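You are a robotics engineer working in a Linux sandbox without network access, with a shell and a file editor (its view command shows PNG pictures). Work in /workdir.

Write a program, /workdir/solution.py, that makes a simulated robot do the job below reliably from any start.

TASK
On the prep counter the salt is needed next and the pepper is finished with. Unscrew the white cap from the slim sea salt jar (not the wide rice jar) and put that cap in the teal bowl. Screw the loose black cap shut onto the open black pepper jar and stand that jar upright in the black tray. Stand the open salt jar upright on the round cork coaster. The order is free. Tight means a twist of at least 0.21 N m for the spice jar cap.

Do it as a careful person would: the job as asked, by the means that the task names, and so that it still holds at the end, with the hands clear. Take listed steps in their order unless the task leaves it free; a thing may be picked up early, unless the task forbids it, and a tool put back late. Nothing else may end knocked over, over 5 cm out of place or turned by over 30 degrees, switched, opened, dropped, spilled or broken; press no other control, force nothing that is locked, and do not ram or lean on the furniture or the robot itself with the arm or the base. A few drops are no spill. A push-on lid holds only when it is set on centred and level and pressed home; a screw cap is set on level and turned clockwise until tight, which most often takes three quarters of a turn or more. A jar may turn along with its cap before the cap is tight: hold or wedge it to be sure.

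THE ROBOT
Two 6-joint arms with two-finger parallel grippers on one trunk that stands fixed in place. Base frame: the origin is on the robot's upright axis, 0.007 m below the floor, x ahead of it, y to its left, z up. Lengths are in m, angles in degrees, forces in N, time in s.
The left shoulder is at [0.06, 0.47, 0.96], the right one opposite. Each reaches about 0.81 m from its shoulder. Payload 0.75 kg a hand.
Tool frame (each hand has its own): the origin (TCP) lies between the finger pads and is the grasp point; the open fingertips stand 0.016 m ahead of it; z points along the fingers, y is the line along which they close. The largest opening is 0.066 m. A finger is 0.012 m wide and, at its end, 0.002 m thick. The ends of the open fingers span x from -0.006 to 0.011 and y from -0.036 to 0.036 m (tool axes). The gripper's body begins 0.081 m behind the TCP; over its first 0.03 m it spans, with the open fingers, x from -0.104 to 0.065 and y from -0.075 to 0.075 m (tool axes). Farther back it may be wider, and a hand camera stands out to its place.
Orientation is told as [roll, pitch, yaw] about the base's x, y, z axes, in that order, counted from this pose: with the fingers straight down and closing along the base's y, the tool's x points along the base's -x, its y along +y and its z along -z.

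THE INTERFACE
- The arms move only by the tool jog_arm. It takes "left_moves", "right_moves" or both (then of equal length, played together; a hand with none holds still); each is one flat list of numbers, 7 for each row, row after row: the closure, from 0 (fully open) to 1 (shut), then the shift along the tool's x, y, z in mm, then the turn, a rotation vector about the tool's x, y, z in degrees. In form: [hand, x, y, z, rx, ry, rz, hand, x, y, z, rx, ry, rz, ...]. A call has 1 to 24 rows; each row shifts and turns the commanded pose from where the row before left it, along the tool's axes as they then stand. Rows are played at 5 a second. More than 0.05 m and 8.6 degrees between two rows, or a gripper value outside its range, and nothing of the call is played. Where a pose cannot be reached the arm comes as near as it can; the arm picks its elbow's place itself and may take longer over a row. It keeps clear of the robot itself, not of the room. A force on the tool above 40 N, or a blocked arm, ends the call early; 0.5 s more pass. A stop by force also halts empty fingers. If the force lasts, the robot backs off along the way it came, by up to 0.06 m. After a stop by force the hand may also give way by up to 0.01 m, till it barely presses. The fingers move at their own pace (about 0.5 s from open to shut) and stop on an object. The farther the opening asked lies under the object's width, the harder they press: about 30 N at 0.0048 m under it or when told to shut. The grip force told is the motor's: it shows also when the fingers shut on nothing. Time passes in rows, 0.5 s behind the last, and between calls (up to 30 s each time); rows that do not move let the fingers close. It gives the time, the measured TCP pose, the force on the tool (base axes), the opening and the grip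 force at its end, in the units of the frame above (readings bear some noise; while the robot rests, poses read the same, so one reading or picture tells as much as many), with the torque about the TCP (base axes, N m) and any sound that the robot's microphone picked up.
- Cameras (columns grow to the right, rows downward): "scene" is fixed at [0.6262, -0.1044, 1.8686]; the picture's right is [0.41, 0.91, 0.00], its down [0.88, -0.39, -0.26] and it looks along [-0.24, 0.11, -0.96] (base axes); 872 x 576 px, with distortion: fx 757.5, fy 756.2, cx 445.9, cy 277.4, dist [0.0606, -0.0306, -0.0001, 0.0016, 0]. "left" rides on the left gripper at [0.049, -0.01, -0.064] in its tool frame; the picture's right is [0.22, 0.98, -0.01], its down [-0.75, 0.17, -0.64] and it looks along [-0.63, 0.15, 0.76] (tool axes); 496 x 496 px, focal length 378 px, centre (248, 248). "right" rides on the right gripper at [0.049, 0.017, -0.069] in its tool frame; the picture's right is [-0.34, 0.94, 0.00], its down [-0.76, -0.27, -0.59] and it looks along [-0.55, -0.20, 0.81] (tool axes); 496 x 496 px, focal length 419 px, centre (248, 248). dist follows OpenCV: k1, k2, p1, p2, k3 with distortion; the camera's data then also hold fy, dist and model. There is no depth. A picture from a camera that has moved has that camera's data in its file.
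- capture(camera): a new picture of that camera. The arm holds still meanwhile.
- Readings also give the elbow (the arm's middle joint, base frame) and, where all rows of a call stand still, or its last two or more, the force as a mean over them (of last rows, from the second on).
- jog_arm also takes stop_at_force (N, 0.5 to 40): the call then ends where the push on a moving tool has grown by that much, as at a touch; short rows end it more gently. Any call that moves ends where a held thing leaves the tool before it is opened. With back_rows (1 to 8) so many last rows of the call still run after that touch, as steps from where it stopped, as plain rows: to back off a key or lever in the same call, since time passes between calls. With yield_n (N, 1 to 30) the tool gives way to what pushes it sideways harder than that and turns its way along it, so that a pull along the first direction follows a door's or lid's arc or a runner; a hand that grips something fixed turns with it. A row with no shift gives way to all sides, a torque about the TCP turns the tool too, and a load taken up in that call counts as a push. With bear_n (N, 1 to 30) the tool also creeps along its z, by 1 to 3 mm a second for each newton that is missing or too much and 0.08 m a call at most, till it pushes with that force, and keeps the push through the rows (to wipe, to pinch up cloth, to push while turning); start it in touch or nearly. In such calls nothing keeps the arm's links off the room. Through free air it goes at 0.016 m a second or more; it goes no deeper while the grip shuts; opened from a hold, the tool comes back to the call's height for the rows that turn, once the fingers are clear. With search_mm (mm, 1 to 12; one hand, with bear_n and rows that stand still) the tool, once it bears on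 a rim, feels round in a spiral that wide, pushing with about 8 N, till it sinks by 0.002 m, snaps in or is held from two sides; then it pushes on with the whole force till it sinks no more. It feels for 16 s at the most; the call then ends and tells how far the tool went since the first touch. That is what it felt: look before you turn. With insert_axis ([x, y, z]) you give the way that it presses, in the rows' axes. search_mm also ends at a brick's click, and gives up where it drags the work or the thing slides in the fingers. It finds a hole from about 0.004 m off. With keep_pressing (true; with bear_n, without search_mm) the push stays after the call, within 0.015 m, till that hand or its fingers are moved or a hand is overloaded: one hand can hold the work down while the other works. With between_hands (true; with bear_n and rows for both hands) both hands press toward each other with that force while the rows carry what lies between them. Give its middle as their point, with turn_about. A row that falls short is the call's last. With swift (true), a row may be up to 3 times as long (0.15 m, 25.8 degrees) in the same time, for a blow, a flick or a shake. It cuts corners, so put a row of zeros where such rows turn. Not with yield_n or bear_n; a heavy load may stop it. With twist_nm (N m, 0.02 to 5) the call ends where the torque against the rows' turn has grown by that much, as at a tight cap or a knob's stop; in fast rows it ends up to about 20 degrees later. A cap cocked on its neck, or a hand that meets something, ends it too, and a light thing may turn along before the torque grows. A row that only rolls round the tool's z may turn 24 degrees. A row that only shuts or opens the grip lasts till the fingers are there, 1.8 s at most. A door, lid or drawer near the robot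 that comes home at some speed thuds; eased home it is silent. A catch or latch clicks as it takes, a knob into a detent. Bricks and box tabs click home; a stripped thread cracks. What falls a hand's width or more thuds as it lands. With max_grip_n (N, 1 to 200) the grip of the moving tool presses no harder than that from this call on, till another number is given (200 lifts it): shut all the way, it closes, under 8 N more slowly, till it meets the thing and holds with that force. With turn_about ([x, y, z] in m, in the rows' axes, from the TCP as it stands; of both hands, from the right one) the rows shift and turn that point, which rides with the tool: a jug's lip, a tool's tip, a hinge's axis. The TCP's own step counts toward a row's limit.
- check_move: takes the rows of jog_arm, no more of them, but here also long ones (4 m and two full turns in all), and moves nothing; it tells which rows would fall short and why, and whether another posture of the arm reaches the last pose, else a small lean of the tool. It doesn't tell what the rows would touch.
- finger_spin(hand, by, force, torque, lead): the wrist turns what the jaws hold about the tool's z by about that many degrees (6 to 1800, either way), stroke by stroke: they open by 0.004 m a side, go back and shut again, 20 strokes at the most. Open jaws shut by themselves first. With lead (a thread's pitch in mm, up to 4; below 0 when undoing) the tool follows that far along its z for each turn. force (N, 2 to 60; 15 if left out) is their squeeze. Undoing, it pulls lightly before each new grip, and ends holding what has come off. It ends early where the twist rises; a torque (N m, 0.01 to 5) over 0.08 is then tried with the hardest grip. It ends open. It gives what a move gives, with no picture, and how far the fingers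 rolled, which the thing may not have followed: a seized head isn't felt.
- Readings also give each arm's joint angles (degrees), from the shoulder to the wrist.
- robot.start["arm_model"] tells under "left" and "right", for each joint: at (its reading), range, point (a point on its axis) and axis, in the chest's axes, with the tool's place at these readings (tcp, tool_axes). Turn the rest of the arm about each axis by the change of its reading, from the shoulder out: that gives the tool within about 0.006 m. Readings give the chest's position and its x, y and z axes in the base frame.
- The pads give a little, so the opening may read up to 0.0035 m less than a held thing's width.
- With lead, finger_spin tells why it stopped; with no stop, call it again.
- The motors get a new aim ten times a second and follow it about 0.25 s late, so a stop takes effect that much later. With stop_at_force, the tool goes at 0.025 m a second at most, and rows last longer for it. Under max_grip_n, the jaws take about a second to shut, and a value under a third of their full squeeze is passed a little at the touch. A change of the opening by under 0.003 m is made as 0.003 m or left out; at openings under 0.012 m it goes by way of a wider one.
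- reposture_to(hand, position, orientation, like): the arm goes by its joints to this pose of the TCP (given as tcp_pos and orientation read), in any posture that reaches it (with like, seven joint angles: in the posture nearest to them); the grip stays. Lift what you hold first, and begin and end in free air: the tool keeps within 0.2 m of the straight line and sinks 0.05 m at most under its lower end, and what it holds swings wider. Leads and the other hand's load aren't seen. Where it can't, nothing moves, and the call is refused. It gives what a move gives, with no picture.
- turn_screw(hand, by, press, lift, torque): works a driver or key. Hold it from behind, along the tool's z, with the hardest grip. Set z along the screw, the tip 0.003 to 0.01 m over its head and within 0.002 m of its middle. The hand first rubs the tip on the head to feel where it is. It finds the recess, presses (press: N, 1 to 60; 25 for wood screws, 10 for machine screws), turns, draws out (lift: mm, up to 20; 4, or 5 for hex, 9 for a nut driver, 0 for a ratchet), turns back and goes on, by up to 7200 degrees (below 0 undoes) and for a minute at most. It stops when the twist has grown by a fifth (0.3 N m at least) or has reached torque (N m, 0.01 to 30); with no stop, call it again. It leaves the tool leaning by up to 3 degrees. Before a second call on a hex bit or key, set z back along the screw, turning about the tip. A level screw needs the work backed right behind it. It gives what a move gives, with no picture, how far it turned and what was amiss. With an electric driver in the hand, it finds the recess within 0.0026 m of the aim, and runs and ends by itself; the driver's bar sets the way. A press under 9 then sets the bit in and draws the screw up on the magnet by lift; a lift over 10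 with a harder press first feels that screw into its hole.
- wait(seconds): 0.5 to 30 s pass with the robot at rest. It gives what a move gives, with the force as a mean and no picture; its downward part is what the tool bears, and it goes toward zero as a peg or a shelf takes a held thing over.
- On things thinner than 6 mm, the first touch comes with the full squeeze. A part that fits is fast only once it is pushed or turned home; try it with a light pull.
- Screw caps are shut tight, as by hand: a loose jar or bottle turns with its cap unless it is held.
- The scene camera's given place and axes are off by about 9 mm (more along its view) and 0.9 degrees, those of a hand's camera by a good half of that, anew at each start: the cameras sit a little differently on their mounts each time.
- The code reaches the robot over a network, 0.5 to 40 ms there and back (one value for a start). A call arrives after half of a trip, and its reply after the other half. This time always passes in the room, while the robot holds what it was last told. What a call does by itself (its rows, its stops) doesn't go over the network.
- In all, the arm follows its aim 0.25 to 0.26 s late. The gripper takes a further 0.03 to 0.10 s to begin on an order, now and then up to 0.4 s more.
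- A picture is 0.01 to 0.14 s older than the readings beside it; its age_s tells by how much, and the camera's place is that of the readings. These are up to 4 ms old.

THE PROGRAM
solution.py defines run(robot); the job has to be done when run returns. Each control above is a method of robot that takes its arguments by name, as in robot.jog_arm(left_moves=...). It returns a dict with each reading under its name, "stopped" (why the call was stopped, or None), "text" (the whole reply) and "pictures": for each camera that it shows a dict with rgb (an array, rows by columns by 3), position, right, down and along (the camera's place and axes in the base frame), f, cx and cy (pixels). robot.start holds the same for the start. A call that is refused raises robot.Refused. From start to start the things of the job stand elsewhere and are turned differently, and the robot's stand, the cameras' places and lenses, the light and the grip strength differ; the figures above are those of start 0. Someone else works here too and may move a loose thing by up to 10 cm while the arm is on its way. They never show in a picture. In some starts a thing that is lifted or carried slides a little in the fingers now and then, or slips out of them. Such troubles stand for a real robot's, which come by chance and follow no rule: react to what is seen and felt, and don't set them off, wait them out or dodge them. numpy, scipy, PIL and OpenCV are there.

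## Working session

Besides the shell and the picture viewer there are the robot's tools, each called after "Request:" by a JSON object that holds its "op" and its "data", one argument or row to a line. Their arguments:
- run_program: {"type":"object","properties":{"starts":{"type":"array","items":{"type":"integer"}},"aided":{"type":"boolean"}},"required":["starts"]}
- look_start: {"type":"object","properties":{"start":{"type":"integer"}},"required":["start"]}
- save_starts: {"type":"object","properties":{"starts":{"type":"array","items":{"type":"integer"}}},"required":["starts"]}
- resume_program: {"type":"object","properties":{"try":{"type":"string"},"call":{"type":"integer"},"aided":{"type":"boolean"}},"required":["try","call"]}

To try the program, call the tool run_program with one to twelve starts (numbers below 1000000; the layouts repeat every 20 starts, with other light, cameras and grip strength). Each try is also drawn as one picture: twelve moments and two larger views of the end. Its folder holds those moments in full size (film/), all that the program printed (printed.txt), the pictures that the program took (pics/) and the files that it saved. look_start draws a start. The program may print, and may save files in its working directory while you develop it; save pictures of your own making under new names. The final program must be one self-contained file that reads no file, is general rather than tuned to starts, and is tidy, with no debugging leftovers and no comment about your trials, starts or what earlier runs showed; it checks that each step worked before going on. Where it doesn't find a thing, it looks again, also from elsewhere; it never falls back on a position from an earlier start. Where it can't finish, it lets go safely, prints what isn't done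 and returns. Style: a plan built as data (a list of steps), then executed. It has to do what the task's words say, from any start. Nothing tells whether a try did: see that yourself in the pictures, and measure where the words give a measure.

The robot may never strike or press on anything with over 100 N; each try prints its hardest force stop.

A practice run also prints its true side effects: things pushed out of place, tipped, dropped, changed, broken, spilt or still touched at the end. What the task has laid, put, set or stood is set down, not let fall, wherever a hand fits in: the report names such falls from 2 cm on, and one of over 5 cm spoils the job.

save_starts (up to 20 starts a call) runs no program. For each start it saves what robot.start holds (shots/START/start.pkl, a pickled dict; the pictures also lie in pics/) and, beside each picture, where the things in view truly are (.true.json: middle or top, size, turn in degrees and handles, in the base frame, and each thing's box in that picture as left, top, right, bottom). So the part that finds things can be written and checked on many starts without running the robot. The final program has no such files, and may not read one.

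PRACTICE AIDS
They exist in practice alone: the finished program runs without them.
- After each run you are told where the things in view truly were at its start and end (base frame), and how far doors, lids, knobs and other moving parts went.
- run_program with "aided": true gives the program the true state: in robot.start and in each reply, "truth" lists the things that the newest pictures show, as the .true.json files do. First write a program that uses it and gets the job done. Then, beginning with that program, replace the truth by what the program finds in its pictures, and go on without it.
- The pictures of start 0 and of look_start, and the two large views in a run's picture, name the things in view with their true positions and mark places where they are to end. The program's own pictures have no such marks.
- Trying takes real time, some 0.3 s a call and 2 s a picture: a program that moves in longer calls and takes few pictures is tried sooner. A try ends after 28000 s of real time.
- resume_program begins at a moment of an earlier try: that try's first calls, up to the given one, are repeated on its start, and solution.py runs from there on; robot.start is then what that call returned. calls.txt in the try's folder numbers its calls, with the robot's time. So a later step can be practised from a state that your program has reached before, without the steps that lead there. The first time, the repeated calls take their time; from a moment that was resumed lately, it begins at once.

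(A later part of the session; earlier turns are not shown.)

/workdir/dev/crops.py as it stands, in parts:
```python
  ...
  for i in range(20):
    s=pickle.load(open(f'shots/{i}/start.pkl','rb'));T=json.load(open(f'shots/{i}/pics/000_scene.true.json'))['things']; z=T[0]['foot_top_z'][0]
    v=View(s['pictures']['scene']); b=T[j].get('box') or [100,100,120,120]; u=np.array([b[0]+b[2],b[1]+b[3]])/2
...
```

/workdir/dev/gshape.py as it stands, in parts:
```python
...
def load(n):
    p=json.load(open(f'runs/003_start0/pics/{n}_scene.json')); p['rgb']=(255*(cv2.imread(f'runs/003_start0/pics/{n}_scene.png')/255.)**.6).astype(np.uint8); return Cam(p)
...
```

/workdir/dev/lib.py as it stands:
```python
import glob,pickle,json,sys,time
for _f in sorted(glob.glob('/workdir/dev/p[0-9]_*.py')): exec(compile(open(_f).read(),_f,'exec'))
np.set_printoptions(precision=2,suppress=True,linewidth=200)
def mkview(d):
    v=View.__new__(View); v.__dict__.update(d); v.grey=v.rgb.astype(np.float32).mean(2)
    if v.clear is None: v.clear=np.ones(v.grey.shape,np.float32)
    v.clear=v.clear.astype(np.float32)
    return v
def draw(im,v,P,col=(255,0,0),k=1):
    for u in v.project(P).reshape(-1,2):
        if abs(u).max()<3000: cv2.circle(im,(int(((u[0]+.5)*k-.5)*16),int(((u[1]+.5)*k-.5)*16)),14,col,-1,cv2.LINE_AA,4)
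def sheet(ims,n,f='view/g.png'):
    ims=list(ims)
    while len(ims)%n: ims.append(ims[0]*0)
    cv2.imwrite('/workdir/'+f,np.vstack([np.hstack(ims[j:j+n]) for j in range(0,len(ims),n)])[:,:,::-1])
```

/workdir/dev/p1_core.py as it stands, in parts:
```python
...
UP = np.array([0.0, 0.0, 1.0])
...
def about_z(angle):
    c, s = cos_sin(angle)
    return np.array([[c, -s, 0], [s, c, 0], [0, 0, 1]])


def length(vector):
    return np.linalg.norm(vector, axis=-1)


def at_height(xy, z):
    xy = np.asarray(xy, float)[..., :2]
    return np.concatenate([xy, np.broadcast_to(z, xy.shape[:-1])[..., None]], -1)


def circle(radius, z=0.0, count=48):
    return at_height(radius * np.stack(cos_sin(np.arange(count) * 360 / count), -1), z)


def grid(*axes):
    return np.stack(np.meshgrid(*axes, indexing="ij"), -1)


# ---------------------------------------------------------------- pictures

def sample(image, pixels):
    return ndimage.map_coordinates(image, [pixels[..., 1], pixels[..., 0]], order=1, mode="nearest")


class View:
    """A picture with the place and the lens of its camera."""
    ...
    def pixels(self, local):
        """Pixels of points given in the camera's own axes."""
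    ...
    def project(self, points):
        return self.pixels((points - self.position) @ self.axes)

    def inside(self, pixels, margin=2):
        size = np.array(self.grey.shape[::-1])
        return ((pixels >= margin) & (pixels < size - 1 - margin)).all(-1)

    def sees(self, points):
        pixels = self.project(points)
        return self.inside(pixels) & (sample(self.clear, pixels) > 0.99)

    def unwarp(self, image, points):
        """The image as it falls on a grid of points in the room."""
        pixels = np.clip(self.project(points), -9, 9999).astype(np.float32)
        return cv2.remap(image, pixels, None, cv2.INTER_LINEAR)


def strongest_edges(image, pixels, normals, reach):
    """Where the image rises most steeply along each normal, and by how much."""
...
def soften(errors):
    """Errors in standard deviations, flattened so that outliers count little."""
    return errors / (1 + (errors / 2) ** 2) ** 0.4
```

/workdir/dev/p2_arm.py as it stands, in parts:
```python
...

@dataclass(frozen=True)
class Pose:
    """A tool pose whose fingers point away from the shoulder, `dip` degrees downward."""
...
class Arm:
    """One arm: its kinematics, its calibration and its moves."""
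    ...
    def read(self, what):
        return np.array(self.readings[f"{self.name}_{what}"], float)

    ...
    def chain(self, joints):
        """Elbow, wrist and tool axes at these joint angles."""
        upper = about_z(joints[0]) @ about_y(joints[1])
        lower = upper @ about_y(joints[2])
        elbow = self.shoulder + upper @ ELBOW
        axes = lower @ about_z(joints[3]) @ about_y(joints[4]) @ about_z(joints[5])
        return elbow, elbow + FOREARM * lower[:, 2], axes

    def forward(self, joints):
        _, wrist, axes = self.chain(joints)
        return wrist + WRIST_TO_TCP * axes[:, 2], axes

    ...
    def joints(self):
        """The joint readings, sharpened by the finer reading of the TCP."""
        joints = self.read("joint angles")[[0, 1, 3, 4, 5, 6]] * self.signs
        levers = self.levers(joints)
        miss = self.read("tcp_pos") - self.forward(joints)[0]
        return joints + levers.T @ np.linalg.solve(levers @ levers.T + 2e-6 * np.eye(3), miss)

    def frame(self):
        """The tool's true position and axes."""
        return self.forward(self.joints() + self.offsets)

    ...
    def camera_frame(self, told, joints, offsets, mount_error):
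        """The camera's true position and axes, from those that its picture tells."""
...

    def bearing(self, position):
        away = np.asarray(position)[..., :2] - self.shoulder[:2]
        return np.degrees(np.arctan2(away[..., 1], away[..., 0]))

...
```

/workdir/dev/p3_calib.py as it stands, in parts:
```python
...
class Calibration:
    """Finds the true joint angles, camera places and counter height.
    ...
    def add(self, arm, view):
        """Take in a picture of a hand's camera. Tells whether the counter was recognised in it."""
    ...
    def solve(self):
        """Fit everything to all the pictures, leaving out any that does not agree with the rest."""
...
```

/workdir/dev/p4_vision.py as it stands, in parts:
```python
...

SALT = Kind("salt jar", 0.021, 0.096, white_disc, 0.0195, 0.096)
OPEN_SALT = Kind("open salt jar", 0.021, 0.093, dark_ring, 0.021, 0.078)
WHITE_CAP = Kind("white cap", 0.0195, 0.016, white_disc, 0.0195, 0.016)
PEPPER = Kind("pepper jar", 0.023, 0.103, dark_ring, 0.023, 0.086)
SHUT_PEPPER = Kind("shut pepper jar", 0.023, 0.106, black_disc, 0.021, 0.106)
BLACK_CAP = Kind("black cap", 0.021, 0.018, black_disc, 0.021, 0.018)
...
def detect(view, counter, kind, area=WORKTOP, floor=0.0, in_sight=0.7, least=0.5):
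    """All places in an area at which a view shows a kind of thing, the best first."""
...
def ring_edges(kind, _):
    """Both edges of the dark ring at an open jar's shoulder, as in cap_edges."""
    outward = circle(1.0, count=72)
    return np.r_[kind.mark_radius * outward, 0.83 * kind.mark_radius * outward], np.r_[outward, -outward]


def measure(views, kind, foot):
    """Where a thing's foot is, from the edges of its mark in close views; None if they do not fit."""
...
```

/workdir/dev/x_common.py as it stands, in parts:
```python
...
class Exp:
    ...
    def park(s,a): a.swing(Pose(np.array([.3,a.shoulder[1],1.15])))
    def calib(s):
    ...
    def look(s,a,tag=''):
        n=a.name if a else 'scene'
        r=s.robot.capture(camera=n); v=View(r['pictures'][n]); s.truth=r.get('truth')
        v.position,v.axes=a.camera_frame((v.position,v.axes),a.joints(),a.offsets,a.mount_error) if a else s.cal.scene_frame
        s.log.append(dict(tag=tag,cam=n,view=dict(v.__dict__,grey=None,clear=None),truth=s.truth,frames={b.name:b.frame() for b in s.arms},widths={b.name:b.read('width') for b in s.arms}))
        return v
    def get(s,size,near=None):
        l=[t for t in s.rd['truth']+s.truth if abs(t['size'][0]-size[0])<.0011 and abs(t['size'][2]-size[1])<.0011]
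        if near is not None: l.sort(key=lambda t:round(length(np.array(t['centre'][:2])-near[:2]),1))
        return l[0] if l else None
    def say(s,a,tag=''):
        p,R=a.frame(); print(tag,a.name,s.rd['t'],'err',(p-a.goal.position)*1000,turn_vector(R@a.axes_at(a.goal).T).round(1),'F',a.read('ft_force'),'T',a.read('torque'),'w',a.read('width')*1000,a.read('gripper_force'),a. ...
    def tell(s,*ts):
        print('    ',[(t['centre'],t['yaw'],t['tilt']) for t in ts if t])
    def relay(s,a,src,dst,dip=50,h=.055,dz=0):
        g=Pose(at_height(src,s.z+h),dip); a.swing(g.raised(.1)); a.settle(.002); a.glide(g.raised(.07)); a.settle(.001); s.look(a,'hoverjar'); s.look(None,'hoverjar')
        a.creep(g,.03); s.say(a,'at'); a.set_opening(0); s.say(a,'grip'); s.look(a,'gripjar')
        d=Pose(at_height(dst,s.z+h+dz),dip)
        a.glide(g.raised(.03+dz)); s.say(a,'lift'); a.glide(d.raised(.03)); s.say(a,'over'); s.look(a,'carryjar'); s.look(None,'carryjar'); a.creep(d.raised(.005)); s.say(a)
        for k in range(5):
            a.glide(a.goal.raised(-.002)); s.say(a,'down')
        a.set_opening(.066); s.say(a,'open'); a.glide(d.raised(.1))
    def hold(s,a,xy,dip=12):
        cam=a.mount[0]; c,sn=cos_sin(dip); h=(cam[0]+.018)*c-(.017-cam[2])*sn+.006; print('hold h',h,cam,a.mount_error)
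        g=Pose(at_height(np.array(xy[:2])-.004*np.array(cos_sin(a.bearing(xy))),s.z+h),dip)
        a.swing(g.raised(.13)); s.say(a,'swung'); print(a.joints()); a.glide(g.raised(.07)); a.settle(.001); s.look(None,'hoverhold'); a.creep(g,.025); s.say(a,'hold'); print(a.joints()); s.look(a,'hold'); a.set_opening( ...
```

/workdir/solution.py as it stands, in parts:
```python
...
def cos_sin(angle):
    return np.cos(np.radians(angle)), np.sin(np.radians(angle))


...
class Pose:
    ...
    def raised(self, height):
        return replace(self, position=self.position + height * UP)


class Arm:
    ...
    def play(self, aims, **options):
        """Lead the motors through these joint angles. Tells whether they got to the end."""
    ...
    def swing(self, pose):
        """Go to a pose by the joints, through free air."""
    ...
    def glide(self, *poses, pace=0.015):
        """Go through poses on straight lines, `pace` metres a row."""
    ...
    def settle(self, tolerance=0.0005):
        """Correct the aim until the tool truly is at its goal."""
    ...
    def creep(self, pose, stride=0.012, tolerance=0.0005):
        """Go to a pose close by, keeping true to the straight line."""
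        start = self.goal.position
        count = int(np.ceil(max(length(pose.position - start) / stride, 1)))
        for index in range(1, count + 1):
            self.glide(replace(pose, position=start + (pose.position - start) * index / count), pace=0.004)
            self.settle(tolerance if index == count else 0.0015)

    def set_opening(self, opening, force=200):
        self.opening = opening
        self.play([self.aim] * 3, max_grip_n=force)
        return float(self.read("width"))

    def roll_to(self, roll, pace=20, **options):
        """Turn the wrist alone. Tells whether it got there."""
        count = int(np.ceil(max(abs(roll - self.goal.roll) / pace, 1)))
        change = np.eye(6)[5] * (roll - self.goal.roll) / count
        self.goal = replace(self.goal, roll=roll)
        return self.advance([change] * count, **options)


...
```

View /workdir/view/g.png

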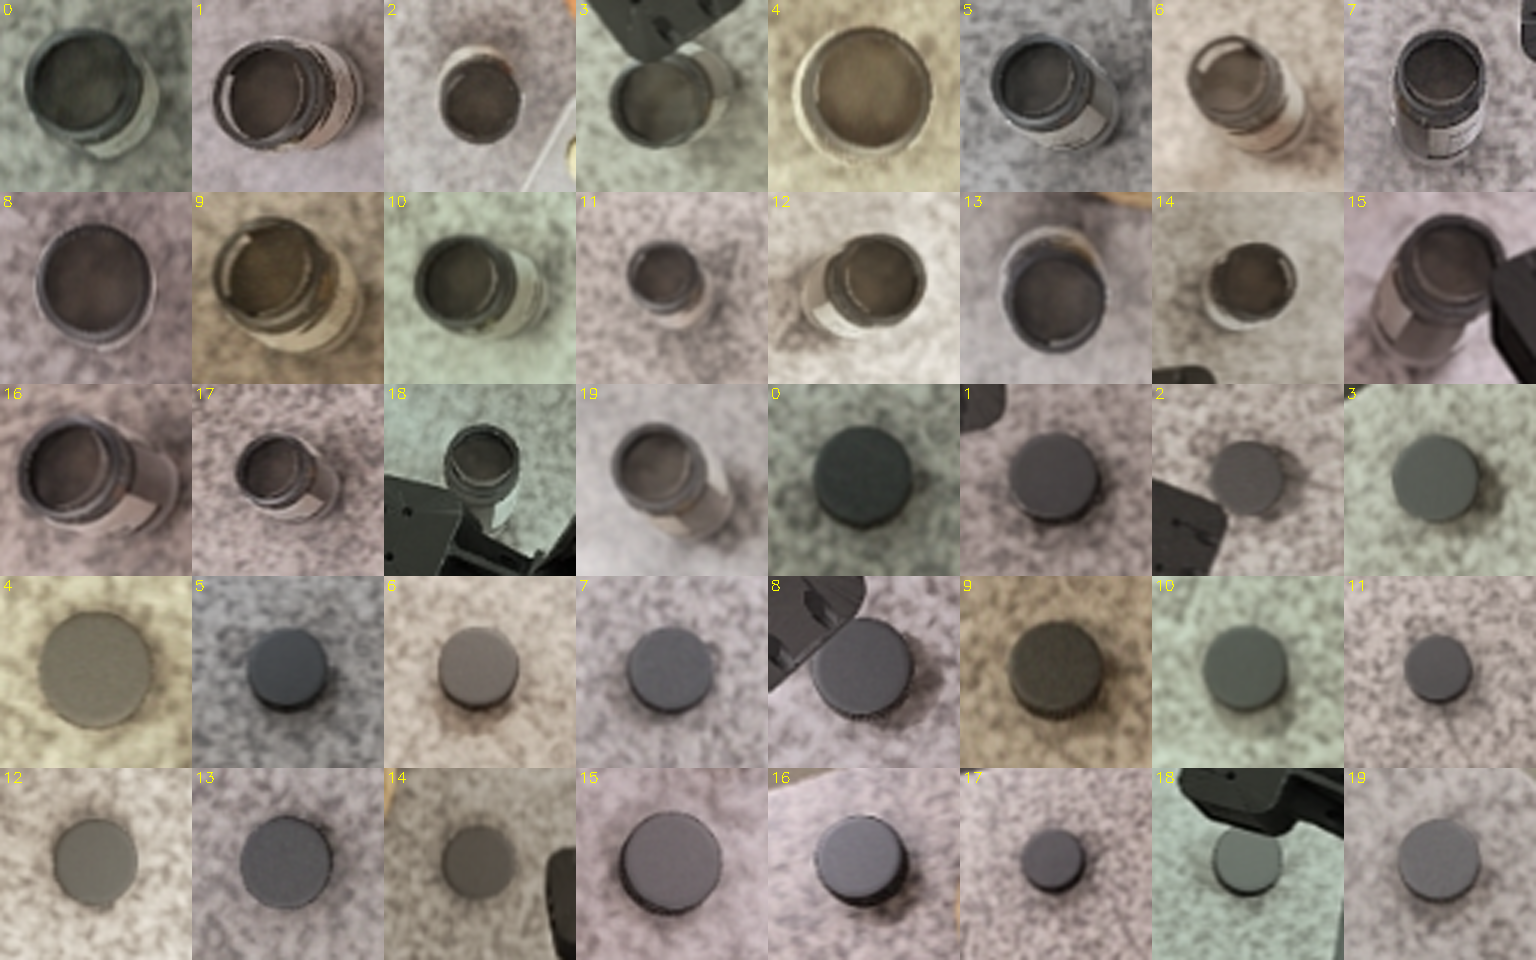

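```bash
cd /workdir && cat > dev/mkdata.py <<'E'
# calibrated views from run 004 logs
exec(open('dev/lib.py').read())
class Fake:
    def __init__(s,start): s.start=start
for i in (0,2,8):
    D=pickle.load(open(f'runs/004_start{i}/log.pkl','rb'))
    e=D['log'][0]; print(type(e), e.keys() if isinstance(e,dict) else len(e))
    rb=Fake(D['start']); rd=dict(rb.start); arms=[Arm(rb,n,rd) for n in('right','left')]
    sc=D['scene']; sc=sc['pictures']['scene'] if 'pictures' in sc else sc
    c=Calibration(View(sc),arms); todo=[]
    for k,e in enumerate(D['log']):
        a=arms[e['h']=='left']; rd.update(e['r']); 
        if e.get('pic') is None: continue
        todo.append((a,View(e['pic']),a.joints(),float(a.read('width'))))
        if k%2==0: c.add(a,View(e['pic']))
    c.solve(); out=[]
    for a,v,j,w in todo:
        v.position,v.axes=a.camera_frame((v.position,v.axes),j,a.offsets,a.mount_error)
        out.append(dict(tag='',cam=a.name,view=dict(v.__dict__,grey=None,clear=None),frames={a.name:a.forward(j+a.offsets)},widths={a.name:w}))
    v=View(sc); v.position,v.axes=c.scene_frame; out.append(dict(tag='',cam='scene',view=dict(v.__dict__,grey=None,clear=None)))
    T=json.load(open(f'shots/{i}/pics/000_scene.true.json'))['things']
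    print(i,len(out),c.counter,T[0]['foot_top_z'])
    pickle.dump(dict(log=out,counter=c.counter,T=T),open(f'dev/cal_{i}.pkl','wb'))
E
time python3 dev/mkdata.py
```

```text
<class 'dict'> dict_keys(['h', 'u', 'prev', 'r', 'pic'])Traceback (most recent call last):
  File "/workdir/dev/mkdata.py", line 10, in <module>
    c=Calibration(View(sc),arms); todo=[]
                  ~~~~^^^^
  File "/workdir/dev/p1_core.py", line 89, in __init__
    self.rgb = np.ascontiguousarray(picture["rgb"], np.uint8)
                                    ~~~~~~~^^^^^^^
TypeError: list indices must be integers or slices, not str

real	0m0.612s
user	0m0.542s
sys	0m0.136s
```

```bash
cd /workdir && sed -i "s/sc=D\['scene'\];/sc=D['scene'][0];/" dev/mkdata.py && time python3 dev/mkdata.py && cat > dev/tmeas.py <<'E'
exec(open('dev/lib.py').read())
ims=[]
for i in (0,2,8):
    D=pickle.load(open(f'dev/cal_{i}.pkl','rb')); z=D['counter']; T=D['T']
    p=at_height(T[3]['centre'],z+.07); n=0
    for e in sorted(D['log'][:-1],key=lambda e:length(e['view']['position']-p)):
        v=mkview(e['view']); u=v.project(p)
        if v.inside(u,60) and n<5:
            s=v.lens[0,0]/length(v.position-p); w=int(.14*s)
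            c=cv2.resize(cv2.getRectSubPix(v.rgb,(w,w),tuple(u)),(300,300),interpolation=cv2.INTER_CUBIC); ims.append(c); n+=1
sheet(ims,5)
E
python3 dev/tmeas.py
```

```text
<class 'dict'> dict_keys(['h', 'u', 'prev', 'r', 'pic'])
0 63 0.905442464129205 [0.907, 1.0]
<class 'dict'> dict_keys(['h', 'u', 'prev', 'r', 'pic'])
2 63 0.9046367821914404 [0.903, 0.996]
<class 'dict'> dict_keys(['h', 'u', 'prev', 'r', 'pic'])
8 63 0.9082079690450384 [0.904, 0.997]
real	0m40.829s
user	0m40.535s
sys	0m0.942s
```

View /workdir/view/g.png

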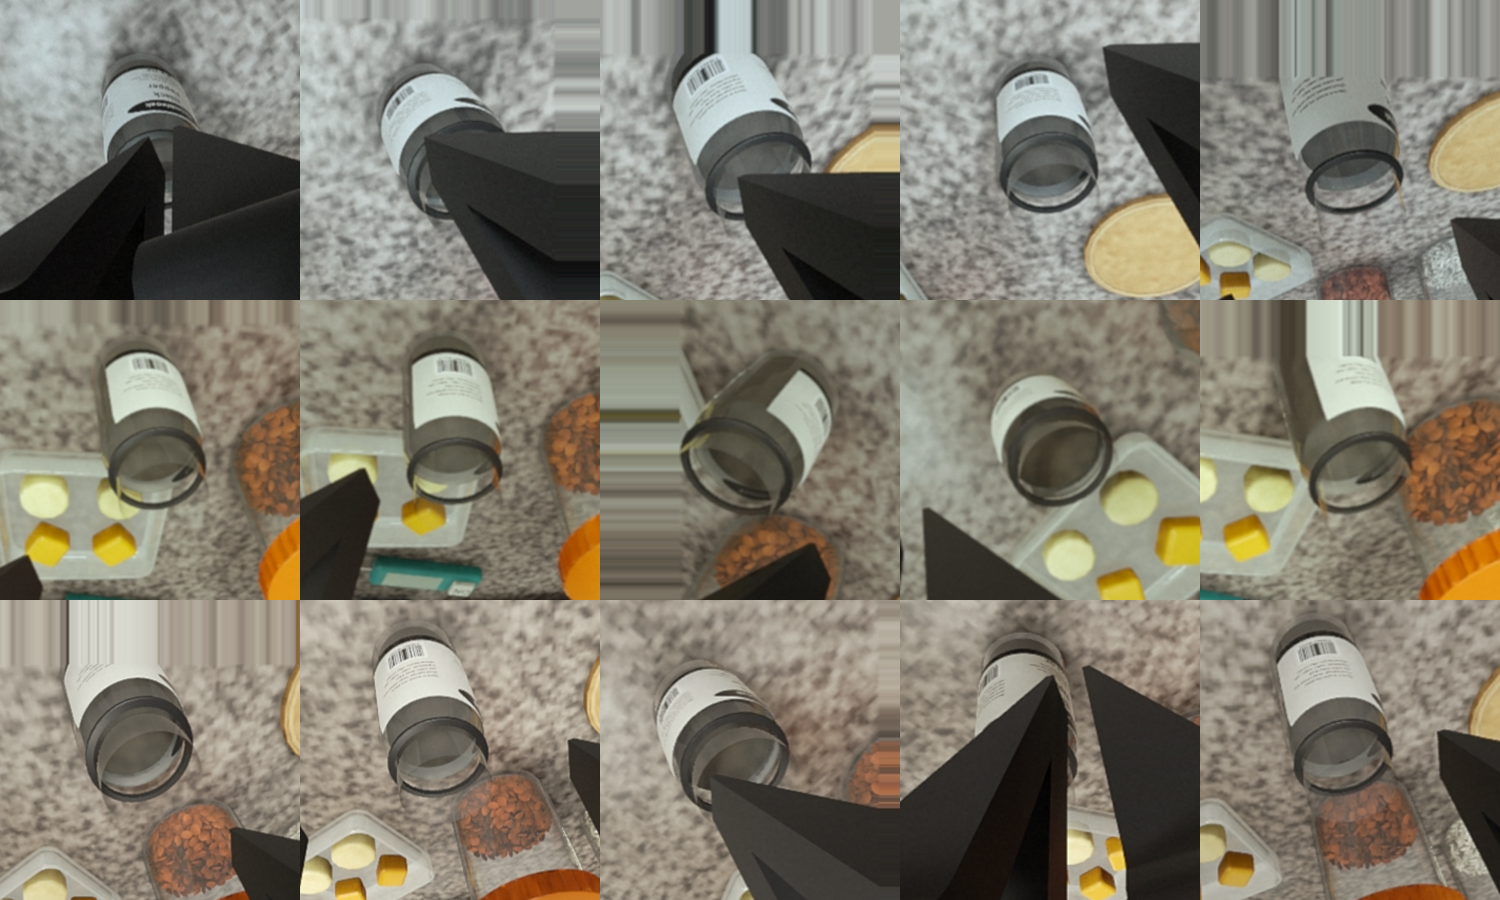

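```bash
cd /workdir && cat > dev/t2.py <<'E'
exec(open('dev/lib.py').read())
ims=[]
def crop(v,p,size=.14):
    u=v.project(p); s=v.lens[0,0]/length(v.position-p); w=int(size*s)
    return cv2.resize(cv2.getRectSubPix(v.rgb,(w,w),tuple(u)),(250,250),interpolation=cv2.INTER_CUBIC)
for i in (0,2,8):
    D=pickle.load(open(f'dev/cal_{i}.pkl','rb')); z=D['counter']; T=D['T']; p=at_height(T[3]['centre'],z+.07)
    s=pickle.load(open(f'shots/{i}/start.pkl','rb'))
    ims+=[crop(View(s['pictures']['scene']),p),crop(mkview(D['log'][-1]['view']),p)]
for i in range(20):
    s=pickle.load(open(f'shots/{i}/start.pkl','rb'));T=json.load(open(f'shots/{i}/pics/000_scene.true.json'))['things']
    for j in (3,0):
      for c in('left','right'):
        v=View(s['pictures'][c]); p=np.array(T[j]['centre'])
        if v.inside(v.project(p),10) and len(ims)<24: im=crop(v,p,.16); cv2.putText(im,f'{i} {c} {j}',(2,14),0,.5,(255,255,0)); ims.append(im)
sheet(ims,6)
E
python3 dev/t2.py
```

```text
(no output)
```

View /workdir/view/g.png

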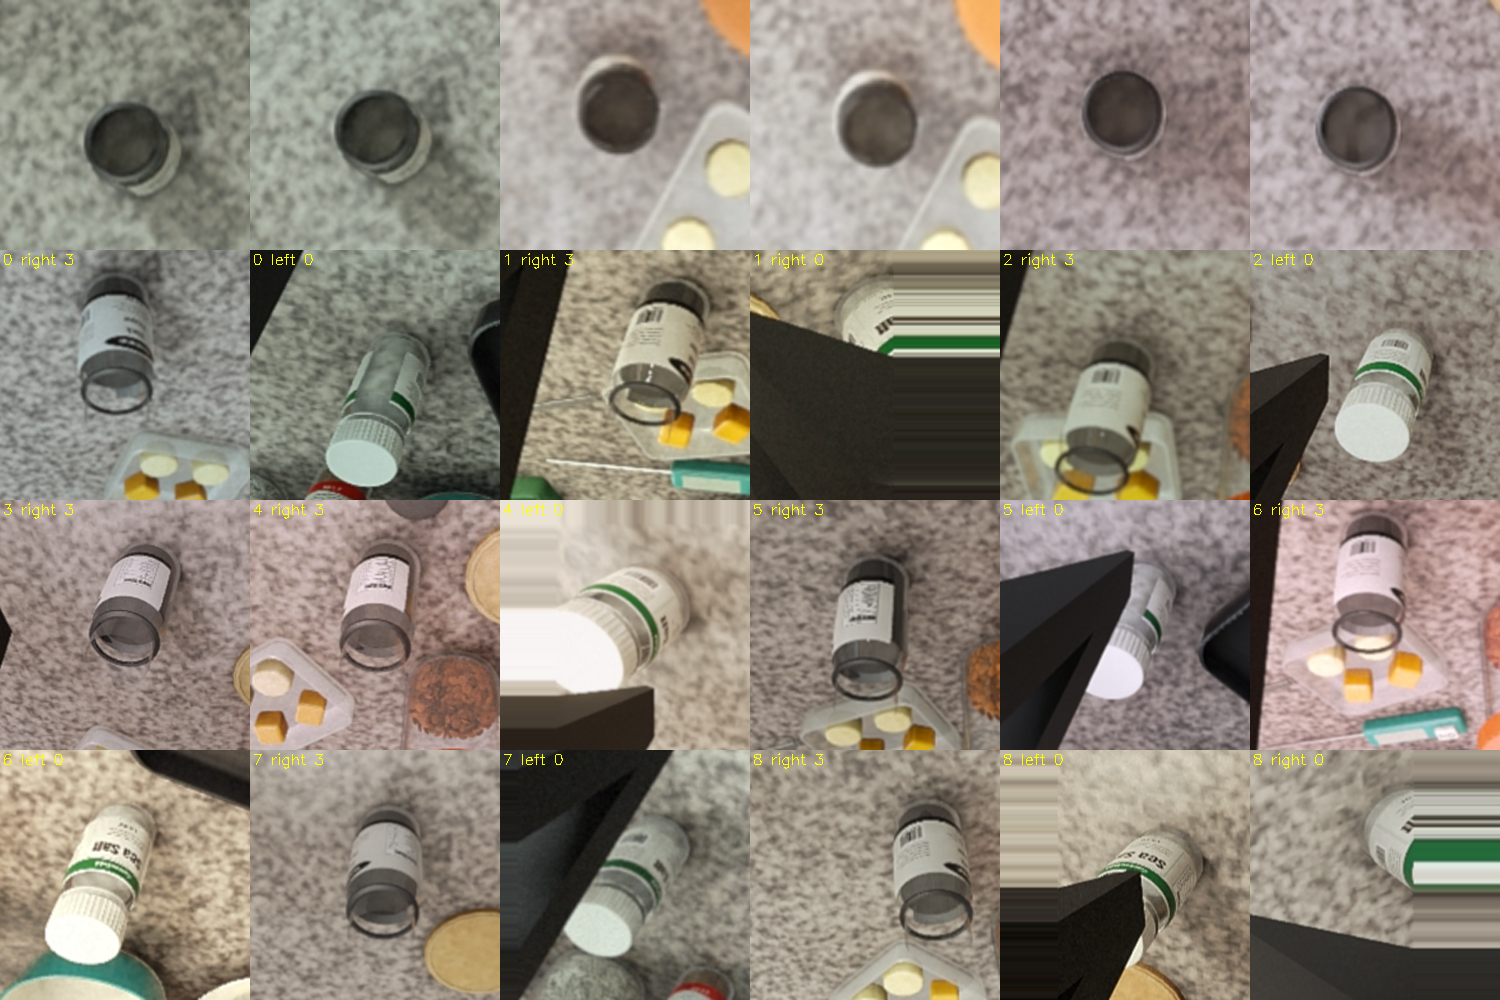

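```bash
cd /workdir && python3 - <<'E'
import re
s=open('dev/p1_core.py').read()
s=s.replace('''def grid(*axes):
    return np.stack(np.meshgrid(*axes, indexing="ij"), -1)
''','''def grid(*axes):
    return np.stack(np.meshgrid(*axes, indexing="ij"), -1)


def lattice(*axes):
    return grid(*axes).reshape(-1, len(axes))
''')
s=s.replace('''    def unwarp(self, image, points):''','''    def hide(self, corners):
        """Mark what a convex solid covers as out of sight."""
        local = (corners - self.position) @ self.axes
        if local[:, 2].max() > 0.02:
            outline = cv2.convexHull(np.clip(self.pixels(local), -20000, 20000).astype(np.int32))
            cv2.fillConvexPoly(self.clear, outline, 0)
            cv2.polylines(self.clear, [outline], True, 0, 9)

    def unwarp(self, image, points):''')
open('dev/p1_core.py','w').write(s)
s=open('dev/p2_arm.py').read()
s=s.replace('''@dataclass(frozen=True)
class Pose:''','''def finger_solids(opening):
    """The corners of both fingers, in tool axes."""
    finger = np.r_[lattice([-0.002, 0.009], [0.0, 0.0025], [0.016]),
                   lattice([-0.026, 0.026], [0.005, 0.03], [-0.05])] + [0, opening / 2, 0]
    return [finger, finger * [1, -1, 1]]


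RAIL = lattice([-0.033, 0.033], [-0.075, 0.075], [-0.103, -0.081])
BRACKET = np.r_[lattice([-0.104], [-0.023, 0.023], [-0.101]), lattice([-0.114, -0.03], [-0.023, 0.023], [-0.119, -0.14])]
HOUSING = lattice([-0.035, 0.035], [-0.035, 0.035], [-0.22, -0.103])


@dataclass(frozen=True)
class Pose:''')
s=s.replace('''    def bearing(self, position):''','''    def solids(self):
        """The corners of the arm's parts as it stands: the fingers first."""
        position, axes = self.frame()
        elbow, wrist, _ = self.chain(self.joints() + self.offsets)
        cube = lattice(*[[-1, 1]] * 3)
        hand = finger_solids(self.read("width")) + [RAIL + 0.03 * UP, RAIL, BRACKET, HOUSING,
                                                    self.mount[0] + 0.02 * cube]
        thickness = 0.04 * cube @ about_z(self.bearing(wrist)).T
        return ([position + part @ axes.T for part in hand]
                + [np.r_[elbow + thickness, end + thickness] for end in (wrist, self.shoulder)])

    def bearing(self, position):''')
open('dev/p2_arm.py','w').write(s)
E
cat >> dev/lib.py <<'E'
def logview(e):
    v=mkview(e['view'])
    if e['cam']!='scene' and e['view']['clear'] is None:
        p,R=e['frames'][e['cam']]
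        for s in finger_solids(e['widths'][e['cam']]): v.hide(p+s@R.T)
    return v
def crop(v,p,size=.14,out=250,marks=()):
    u=v.project(p); s=v.lens[0,0]/length(v.position-p); k=out/(size*s)
    im=v.rgb.copy(); im[v.clear<.5,2]=np.maximum(im[v.clear<.5,2],90)
    im=cv2.warpAffine(im,np.array([[k,0,out/2-k*u[0]],[0,k,out/2-k*u[1]]]),(out,out),flags=cv2.INTER_CUBIC)
    for P,col in marks:
        for q in (v.project(P).reshape(-1,2)-u)*k+out/2:
            if abs(q).max()<2000: cv2.circle(im,(int(q[0]*16),int(q[1]*16)),12,col,-1,cv2.LINE_AA,4)
    return im
E
cat > dev/tring.py <<'E'
exec(open('dev/lib.py').read())
ims=[]
for i in (0,2,8):
    D=pickle.load(open(f'dev/cal_{i}.pkl','rb')); z=D['counter']; T=D['T']
    p=at_height(T[3]['centre'],z+.086)
    V=[logview(e) for e in sorted(D['log'][:-1],key=lambda e:length(e['view']['position']-p))]
    V=[v for v in V if v.sees(p+circle(.023)).mean()>.7][:10]
    # coarse search
    S=lattice(*[np.arange(-.01,.0101,.001)]*3); sc=0
    for v in V:
        g=np.log(v.grey+10); f=lambda r: sample(g,v.project(p+S[:,None]+circle(r,count=24))).mean(1)
        sc=sc+f(.026)+f(.016)-2*f(.021)
    x=np.r_[p+S[sc.argmax()],.023,.019,0]
    o=circle(1.,count=72)
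    def pts(x): return x[:3]+np.r_[x[3]*o,x[4]*o+x[5]*UP]
    for reach in(.002,.0015,.001):
        M=[]
        for v in V:
            w=pts(x); px=v.project(w); n=(v.project(w+1e-4*np.cross(UP,np.r_[o,-o]))-px)[:,::-1]*[-1,1]; n/=length(n)[:,None]
            s=v.lens[0,0]/length(v.position-p)
            fd,rise=strongest_edges(np.sqrt(cv2.GaussianBlur(v.grey,(0,0),.7)),px,n,reach*s); g=v.sees(w)&(rise>.3); M.append((v,g,fd,n/(.0002*s)))
        err=lambda x: soften(np.concatenate([((v.project(pts(x))-fd)*n).sum(1)[g] for v,g,fd,n in M]))
        x=least_squares(err,x,x_scale=.001).x
    print(i,len(V),(x[:3]-at_height(T[3]['centre'],z))*1000,x[3:]*1000,np.std(err(x)),(abs(err(x))<1.5).mean())
    ims+=[crop(v,p,.08,300,[(pts(x),(255,0,0))]) for v in V[:5]]
    for kind,j in((BLACK_CAP,6),(SALT,0)):
        q=at_height(T[j]['centre'],z); V=[logview(e) for e in sorted(D['log'][:-1],key=lambda e:length(e['view']['position']-q))]
        V=[v for v in V if v.sees(q+circle(.023,kind.height)).mean()>.7][:8]
        d=[detect(v,z,kind,np.array([q[:2]-.03,q[:2]+.03]),least=.1) for v in V]; print([((k[0].position-q)*1000,round(float(k[0].score),2)) for k in d if k])
        m=measure(V,kind,np.median([k[0].position for k in d if k],0)); print(kind.name,None if m is None else (m-q)*1000)
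sheet(ims,5)
E
python3 dev/tring.py
```

```text
0 10 [ 4.15  0.57 84.38] [21.47 17.56  0.2 ] 1.3876845675169456 0.6133333333333333
[(array([ 1.64, -1.22,  0.  ]), 0.87), (array([ 1.  , -1.43,  0.  ]), 0.93), (array([ 1.95, -1.53,  0.  ]), 0.83), (array([ 3.94, -1.22,  0.  ]), 0.71), (array([ 0.7 , -1.53,  0.  ]), 0.82), (array([3.93, 0.1 , 0.  ]), 0.71), (array([3.52, 0.46, 0.  ]), 0.71), (array([ 3.5 , -1.98,  0.  ]), 0.71)]
measure black cap [  0.62   0.91  -0.44 -23.39] 328 539
black cap [ 3.34 -0.42 -0.44]
[(array([ 3.15, -0.67,  0.  ]), 0.97), (array([1.72, 1.13, 0.  ]), 1.0), (array([1.34, 1.32, 0.  ]), 1.0), (array([2.4 , 1.18, 0.  ]), 1.0), (array([1.51, 1.45, 0.  ]), 1.0), (array([1.57, 1.19, 0.  ]), 1.0)]
measure salt jar [  0.48   0.4    0.23 -12.45] 259 299
salt jar [2.13 1.59 0.23]
2 10 [ 0.94  1.29 84.04] [21.3  17.57  0.35] 1.3788967795636053 0.6125995655322231
[(array([3.55, 1.16, 0.  ]), 0.82), (array([5.9 , 0.32, 0.  ]), 0.98), (array([ 1.04, -1.43,  0.  ]), 0.87), (array([ 2.54, -1.37,  0.  ]), 0.71), (array([1.2 , 0.23, 0.  ]), 0.62), (array([0.54, 0.96, 0.  ]), 0.53), (array([ 3.04, -1.16,  0.  ]), 0.68)]
measure black cap [ -0.35   0.69  -0.49 -27.1 ] 291 576
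black cap [ 2.19  0.92 -0.49]
[(array([ 2.46, -1.82,  0.  ]), 0.89), (array([2.93, 0.77, 0.  ]), 1.0), (array([3.  , 0.75, 0.  ]), 1.0), (array([ 1.87, -0.76,  0.  ]), 1.0), (array([3.14, 0.5 , 0.  ]), 1.0), (array([ 2.56, -3.89,  0.  ]), 0.92)]
measure salt jar [  0.29   0.25  -0.32 -25.01] 165 213
salt jar [ 3.04  0.12 -0.32]
8 10 [-7.16 -7.53 84.19] [21.44 17.55  0.45] 1.472620686738619 0.5602678571428571
[(array([-1.5, -7.5,  0. ]), 0.12), (array([-4.25, -5.7 ,  0.  ]), 0.68), (array([ -6.84, -12.92,   0.  ]), 0.27)]
measure black cap [ -1.96   0.57   3.55 -34.33] 97 182
black cap [-6.21 -6.93  3.55]
[(array([-8.01, -7.23,  0.  ]), 0.47), (array([-4.35, -5.37,  0.  ]), 1.0), (array([-5.13, -7.06,  0.  ]), 0.96), (array([-4.62, -6.4 ,  0.  ]), 1.0), (array([-4.  , -5.83,  0.  ]), 1.0)]
measure salt jar [  0.49   0.78   0.   -26.45] 109 180
salt jar [-4.14 -5.63  0.  ]
```

View /workdir/view/g.png

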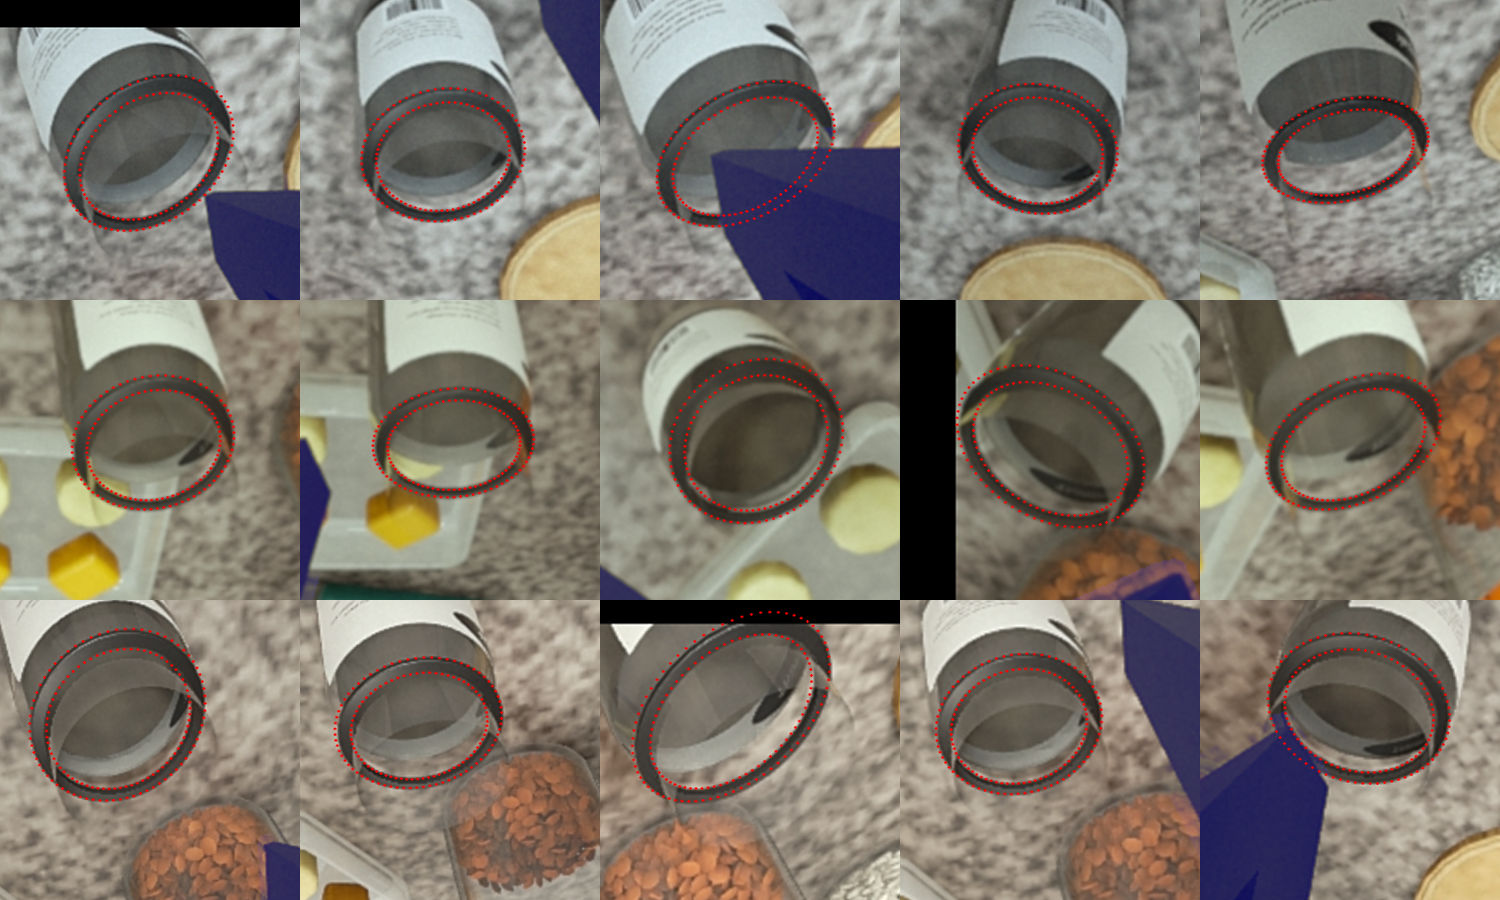

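```bash
cd /workdir && python3 - <<'E'
s=open('dev/p4_vision.py').read()
s=s.replace('white_disc, 0.0195, 0.096','white_disc, 0.0191, 0.096').replace('dark_ring, 0.021, 0.078','dark_ring, 0.0196, 0.076').replace('white_disc, 0.0195, 0.016','white_disc, 0.0191, 0.016').replace('dark_ring, 0.023, 0.086','dark_ring, 0.0214, 0.0843').replace('black_disc, 0.021,','black_disc, 0.0205,').replace('0.83 * kind','0.82 * kind')
open('dev/p4_vision.py','w').write(s)
s=open('dev/x_common.py').read()
s=s.replace("        s.log.append(dict(tag=tag,cam=n,view=dict(v.__dict__,grey=None,clear=None)","""        for b in s.arms:
            for q in b.solids()[:2 if b is a else None]: v.hide(q)
        s.log.append(dict(tag=tag,cam=n,counter=s.z,view=dict(v.__dict__,grey=None,clear=v.clear>0)""")
open('dev/x_common.py','w').write(s)
E
cat > dev/x6.py <<'E'
def run(robot):
    s=Exp(robot); R,L=s.arms
    try:
        s.calib(); s.look(None,'survey'); PJ,PC=(.046,.103),(.042,.018)
        P=np.array(s.get(PJ,np.array([.44,-.22]))['centre']); C=np.array(s.get(PC,np.array([.42,-.08]))['centre']); TR=np.array(s.get((.15,.03))['centre'])
        def fine(a,kind,p,views):
            p=at_height(p,s.z); d=[detect(v,s.z,kind,np.array([p[:2]-.015,p[:2]+.015]),least=.05,in_sight=.5) for v in views]; print([((k[0].position-p)*1000,k[0].score) for k in d if k])
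            q=np.mean([k[0].position for k in d if k],0)
            for v in views: measure([v],kind,q)
            m=measure(views,kind,q); return q if m is None else m
        R.swing(Pose(at_height(P,s.z+.16),50)); R.play([R.aim]); P2=fine(R,PEPPER,P,[s.look(R,'hoverjar')]); off=at_height(P2-P,0); print('off',off*1000)
        W=np.array([.37,-.17,s.z])
        s.relay(R,P2,W); s.look(R,'released'); s.park(R); s.look(None,'survey'); s.tell(s.get(PJ,W))
        W=np.array(s.get(PJ,W)['centre'])+off
        s.hold(L,W); s.look(None); s.tell(s.get(PJ,W)); W=np.array(s.get(PJ,W)['centre'])+off
        mid=R.bearing(W)-L.bearing(W); print('mid',mid); V=[]
        R.swing(Pose(at_height(W-.05*at_height(cos_sin(R.bearing(W)),0),s.z+.19),90,mid-40)); R.glide(Pose(at_height(W,s.z+.135),90,mid-40)); R.settle()
        for r in(mid-140,mid-40,mid+40): R.roll_to(r); V.append(s.look(R,'hoverring'))
        s.look(L,'hoverring')
        W2=fine(R,PEPPER,W,V); print('ring',(W2-W)*1000)
        roll=R.bearing(C)-np.degrees(np.arctan2(*(C-W)[1::-1])); print('caproll',roll)
        R.glide(Pose(at_height(W-.05*at_height(cos_sin(R.bearing(W)),0),s.z+.19),90,mid)); s.park(R)
        L.set_opening(.066); L.glide(L.goal.raised(.13)); s.park(L)
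        R.swing(Pose(at_height(C+off,s.z+.13),90,roll+90)); R.settle(.001); V=[s.look(R,'hovercap')]; R.glide(Pose(at_height(C+off,s.z+.06),90,roll+90)); R.settle(); V.append(s.look(R,'hovercap')); s.look(None)
        C2=fine(R,BLACK_CAP,C+off,V); print('cap',(C2-C-off)*1000)
        g=Pose(at_height(C2,s.z+.019),90,roll+90); R.set_opening(.056); R.creep(g); s.say(R,'atcap'); s.look(R,'atcap'); R.set_opening(0); s.say(R,'grip'); s.look(R,'gripcap'); s.tell(s.get(PC,C))
        R.glide(g.raised(.115)); R.settle(.001); s.say(R,'lifted'); s.look(R,'liftcap'); s.tell(s.get(PC,C)); s.park(R); s.look(R,'liftcap')
        s.hold(L,W2)
        R.swing(Pose(at_height(W-.05*at_height(cos_sin(R.bearing(W)),0),s.z+.19),90,mid-40)); R.glide(Pose(at_height(W2,s.z+.16),90,mid-40)); R.settle(); V=[]
        for r in(mid+40,mid-140,mid-40): R.roll_to(r); V.append(s.look(R,'capring')); s.look(L,'capring')
        W2=fine(R,PEPPER,W2,V); print('ring',(W2-W)*1000); s.tell(s.get(PJ,W))
        g=Pose(at_height(W2,s.z+.110),90,mid-40)
        R.creep(g.raised(.016)); s.say(R,'above'); s.look(R,'above'); s.look(L,'above'); s.tell(s.get(PJ,W),s.get(PC,W))
        R.creep(g.raised(.008)); s.say(R,'in'); s.look(L,'in'); s.tell(s.get(PJ,W),s.get(PC,W))
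        for k in range(5):
            R.glide(R.goal.raised(-.002)); s.say(R,'down'); s.look(L,'down'); s.tell(s.get(PJ,W),s.get(PC,W))
        done=False
        for k in range(9):
            R.set_opening(0)
            for j in range(1,9):
                R.roll_to(mid-40+10*j,5); lag=R.aim[5]-R.joints()[5]; print('   ',k,j,'lag %.1f'%lag,'Tz',R.read('torque')[2],'z %.1f'%((R.frame()[0][2]-s.z)*1000),[(t['centre'][2],t['yaw'],t['tilt']) for t in (s.get(PJ,W),s.get(PC,W)) if t],s.rd['text'][s.rd['text'].find('sound'):][:60] if 'sound' in s.rd['text'] else '')
                if lag>2.2: done=True; break
            s.look(L,'screwed'); R.set_opening(.054); s.tell(s.get(PJ,W),s.get(PC,W))
            if done: break
            R.roll_to(mid-40)
        R.glide(R.goal.raised(.06)); s.look(R,'shut'); s.look(L,'shut'); s.park(R)
        L.set_opening(.066); L.glide(L.goal.raised(.13)); s.look(None)
        W=np.array(s.get(PJ,W)['centre'])+off; g=Pose(at_height(W,s.z+.055),45); L.swing(g.raised(.1)); L.settle(.001); s.look(L,'hovershut'); L.creep(g,.03); L.set_opening(0); s.say(L,'grip'); s.look(L,'gripshut')
        d=Pose(at_height(TR+off,s.z+.055),45); L.glide(g.raised(.06),d.raised(.06)); s.look(L,'overtray'); s.look(None,'overtray'); L.creep(d.raised(.012))
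        for k in range(7): L.glide(L.goal.raised(-.002)); s.say(L,'down'); s.tell(s.get(PJ,TR))
        L.set_opening(.066); L.glide(d.raised(.1)); s.look(L,'placed'); s.park(L); s.look(None,'survey'); s.tell(s.get(PJ,TR))
    finally:
        pickle.dump(s.log,open('log.pkl','wb')); print(' '*3000)
E
cat dev/p[0-4]_*.py dev/x_common.py dev/x6.py > solution.py
```

```text
(no output)
```

Request:
{"op": "run_program", "data": {
  "starts": [11],
  "aided": true
}}

```text
start 11: the program crashed; ended at 49 s after 48 calls; force stops 0; side effects: none; picture: runs/006_start11/film.png
truly, at the start (base frame, m): spice jar middle [0.522, 0.098, 0.944], turned 87.0 degrees; spice jar cap middle [0.522, 0.098, 0.986], turned 87.0 degrees; bowl middle [0.702, 0.124, 0.924], turned -111.0 degrees; spice jar middle [0.443, -0.223, 0.949], turned 151.0 degrees; takeout tray middle [0.382, 0.187, 0.913], turned 102.0 degrees; coaster middle [0.536, -0.111, 0.901], turned 29.0 degrees; spice jar cap middle [0.418, -0.079, 0.907], turned -120.0 degrees; orange half middle [0.604, 0.626, 0.927], turned -37.0 degrees; spice jar cap middle [0.652, 0.021, 0.995], turned -94.0 degrees; rice jar lid middle [0.675, -0.071, 1.003], turned -94.0 degrees; orange half middle [0.657, 0.687, 0.927], turned -37.0 degrees
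truly, at the end (base frame, m): spice jar middle [0.522, 0.098, 0.944], turned 87.0 degrees; spice jar cap middle [0.522, 0.098, 0.986], turned 87.0 degrees; bowl middle [0.702, 0.124, 0.924], turned -111.0 degrees; spice jar middle [0.443, -0.223, 0.949], turned 151.0 degrees; takeout tray middle [0.382, 0.187, 0.913], turned 102.0 degrees; coaster middle [0.536, -0.111, 0.901], turned 29.0 degrees; kitchen timer minute button middle [0.586, -0.544, 0.919], slid to -0.0 (shut 0.0, open 0.003); kitchen timer second button middle [0.584, -0.571, 0.919], slid to -0.0 (shut 0.0, open 0.003); kitchen timer start button middle [0.582, -0.598, 0.919], slid to -0.0 (shut 0.0, open 0.003); kitchen timer middle [0.599, -0.572, 0.907], turned -94.0 degrees; orange half middle [0.604, 0.626, 0.927], turned -37.0 degrees; banana piece middle [0.632, -0.348, 0.911], turned -55.0 degrees; banana piece middle [0.62, -0.302, 0.911], turned -75.0 degrees; lime half middle [0.678, 0.564, 0.923], turned -37.0 degrees; berry tray middle [0.648, -0.319, 0.91], turned -75.0 degrees
truly, parts that move: kitchen timer minute button slides from 0 (shut) to 3 (open) mm: -0 at the start, -0 to -0 on the way, -0 at the end; kitchen timer second button slides from 0 (shut) to 3 (open) mm: -0 at the start, -0 to -0 on the way, -0 at the end; kitchen timer start button slides from 0 (shut) to 3 (open) mm: -0 at the start, -0 to -0 on the way, -0 at the end
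                                                                                                                                                                                                                                                                                                                                                                                                                                                                                                                                                                                                                                                                                                                                                                                                                                                                                                                                                                                                                                                                                                                                                                                                                                                                                                                                                                                                                                                                                                                                                                                                                                                                                                                                                                                                                                                         
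Traceback (most recent call last):
  File "solution.py", line 793, in run
    P=np.array(s.get(PJ,np.array([.44,-.22]))['centre']); C=np.array(s.get(PC,np.array([.42,-.08]))['centre']); TR=np.array(s.get((.15,.03))['centre'])
               ~~~~~^^^^^^^^^^^^^^^^^^^^^^^^^
  File "solution.py", line 770, in get
    l=[t for t in s.rd['truth']+s.truth if abs(t['size'][0]-size[0])<.0011 and abs(t['size'][2]-size[1])<.0011]
                                               ~^^^^^^^^
KeyError: 'size'
```

```bash
cd /workdir && sed -i "s/for t in s.rd\['truth'\]+s.truth if abs/for t in s.rd['truth']+s.truth if 'size' in t and len(t['size'])==3 and abs/" dev/x_common.py && cat dev/p[0-4]_*.py dev/x_common.py dev/x6.py > solution.py && grep -n "'size' in t" solution.py
```

```text
770:        l=[t for t in s.rd['truth']+s.truth if 'size' in t and len(t['size'])==3 and abs(t['size'][0]-size[0])<.0011 and abs(t['size'][2]-size[1])<.0011]
```

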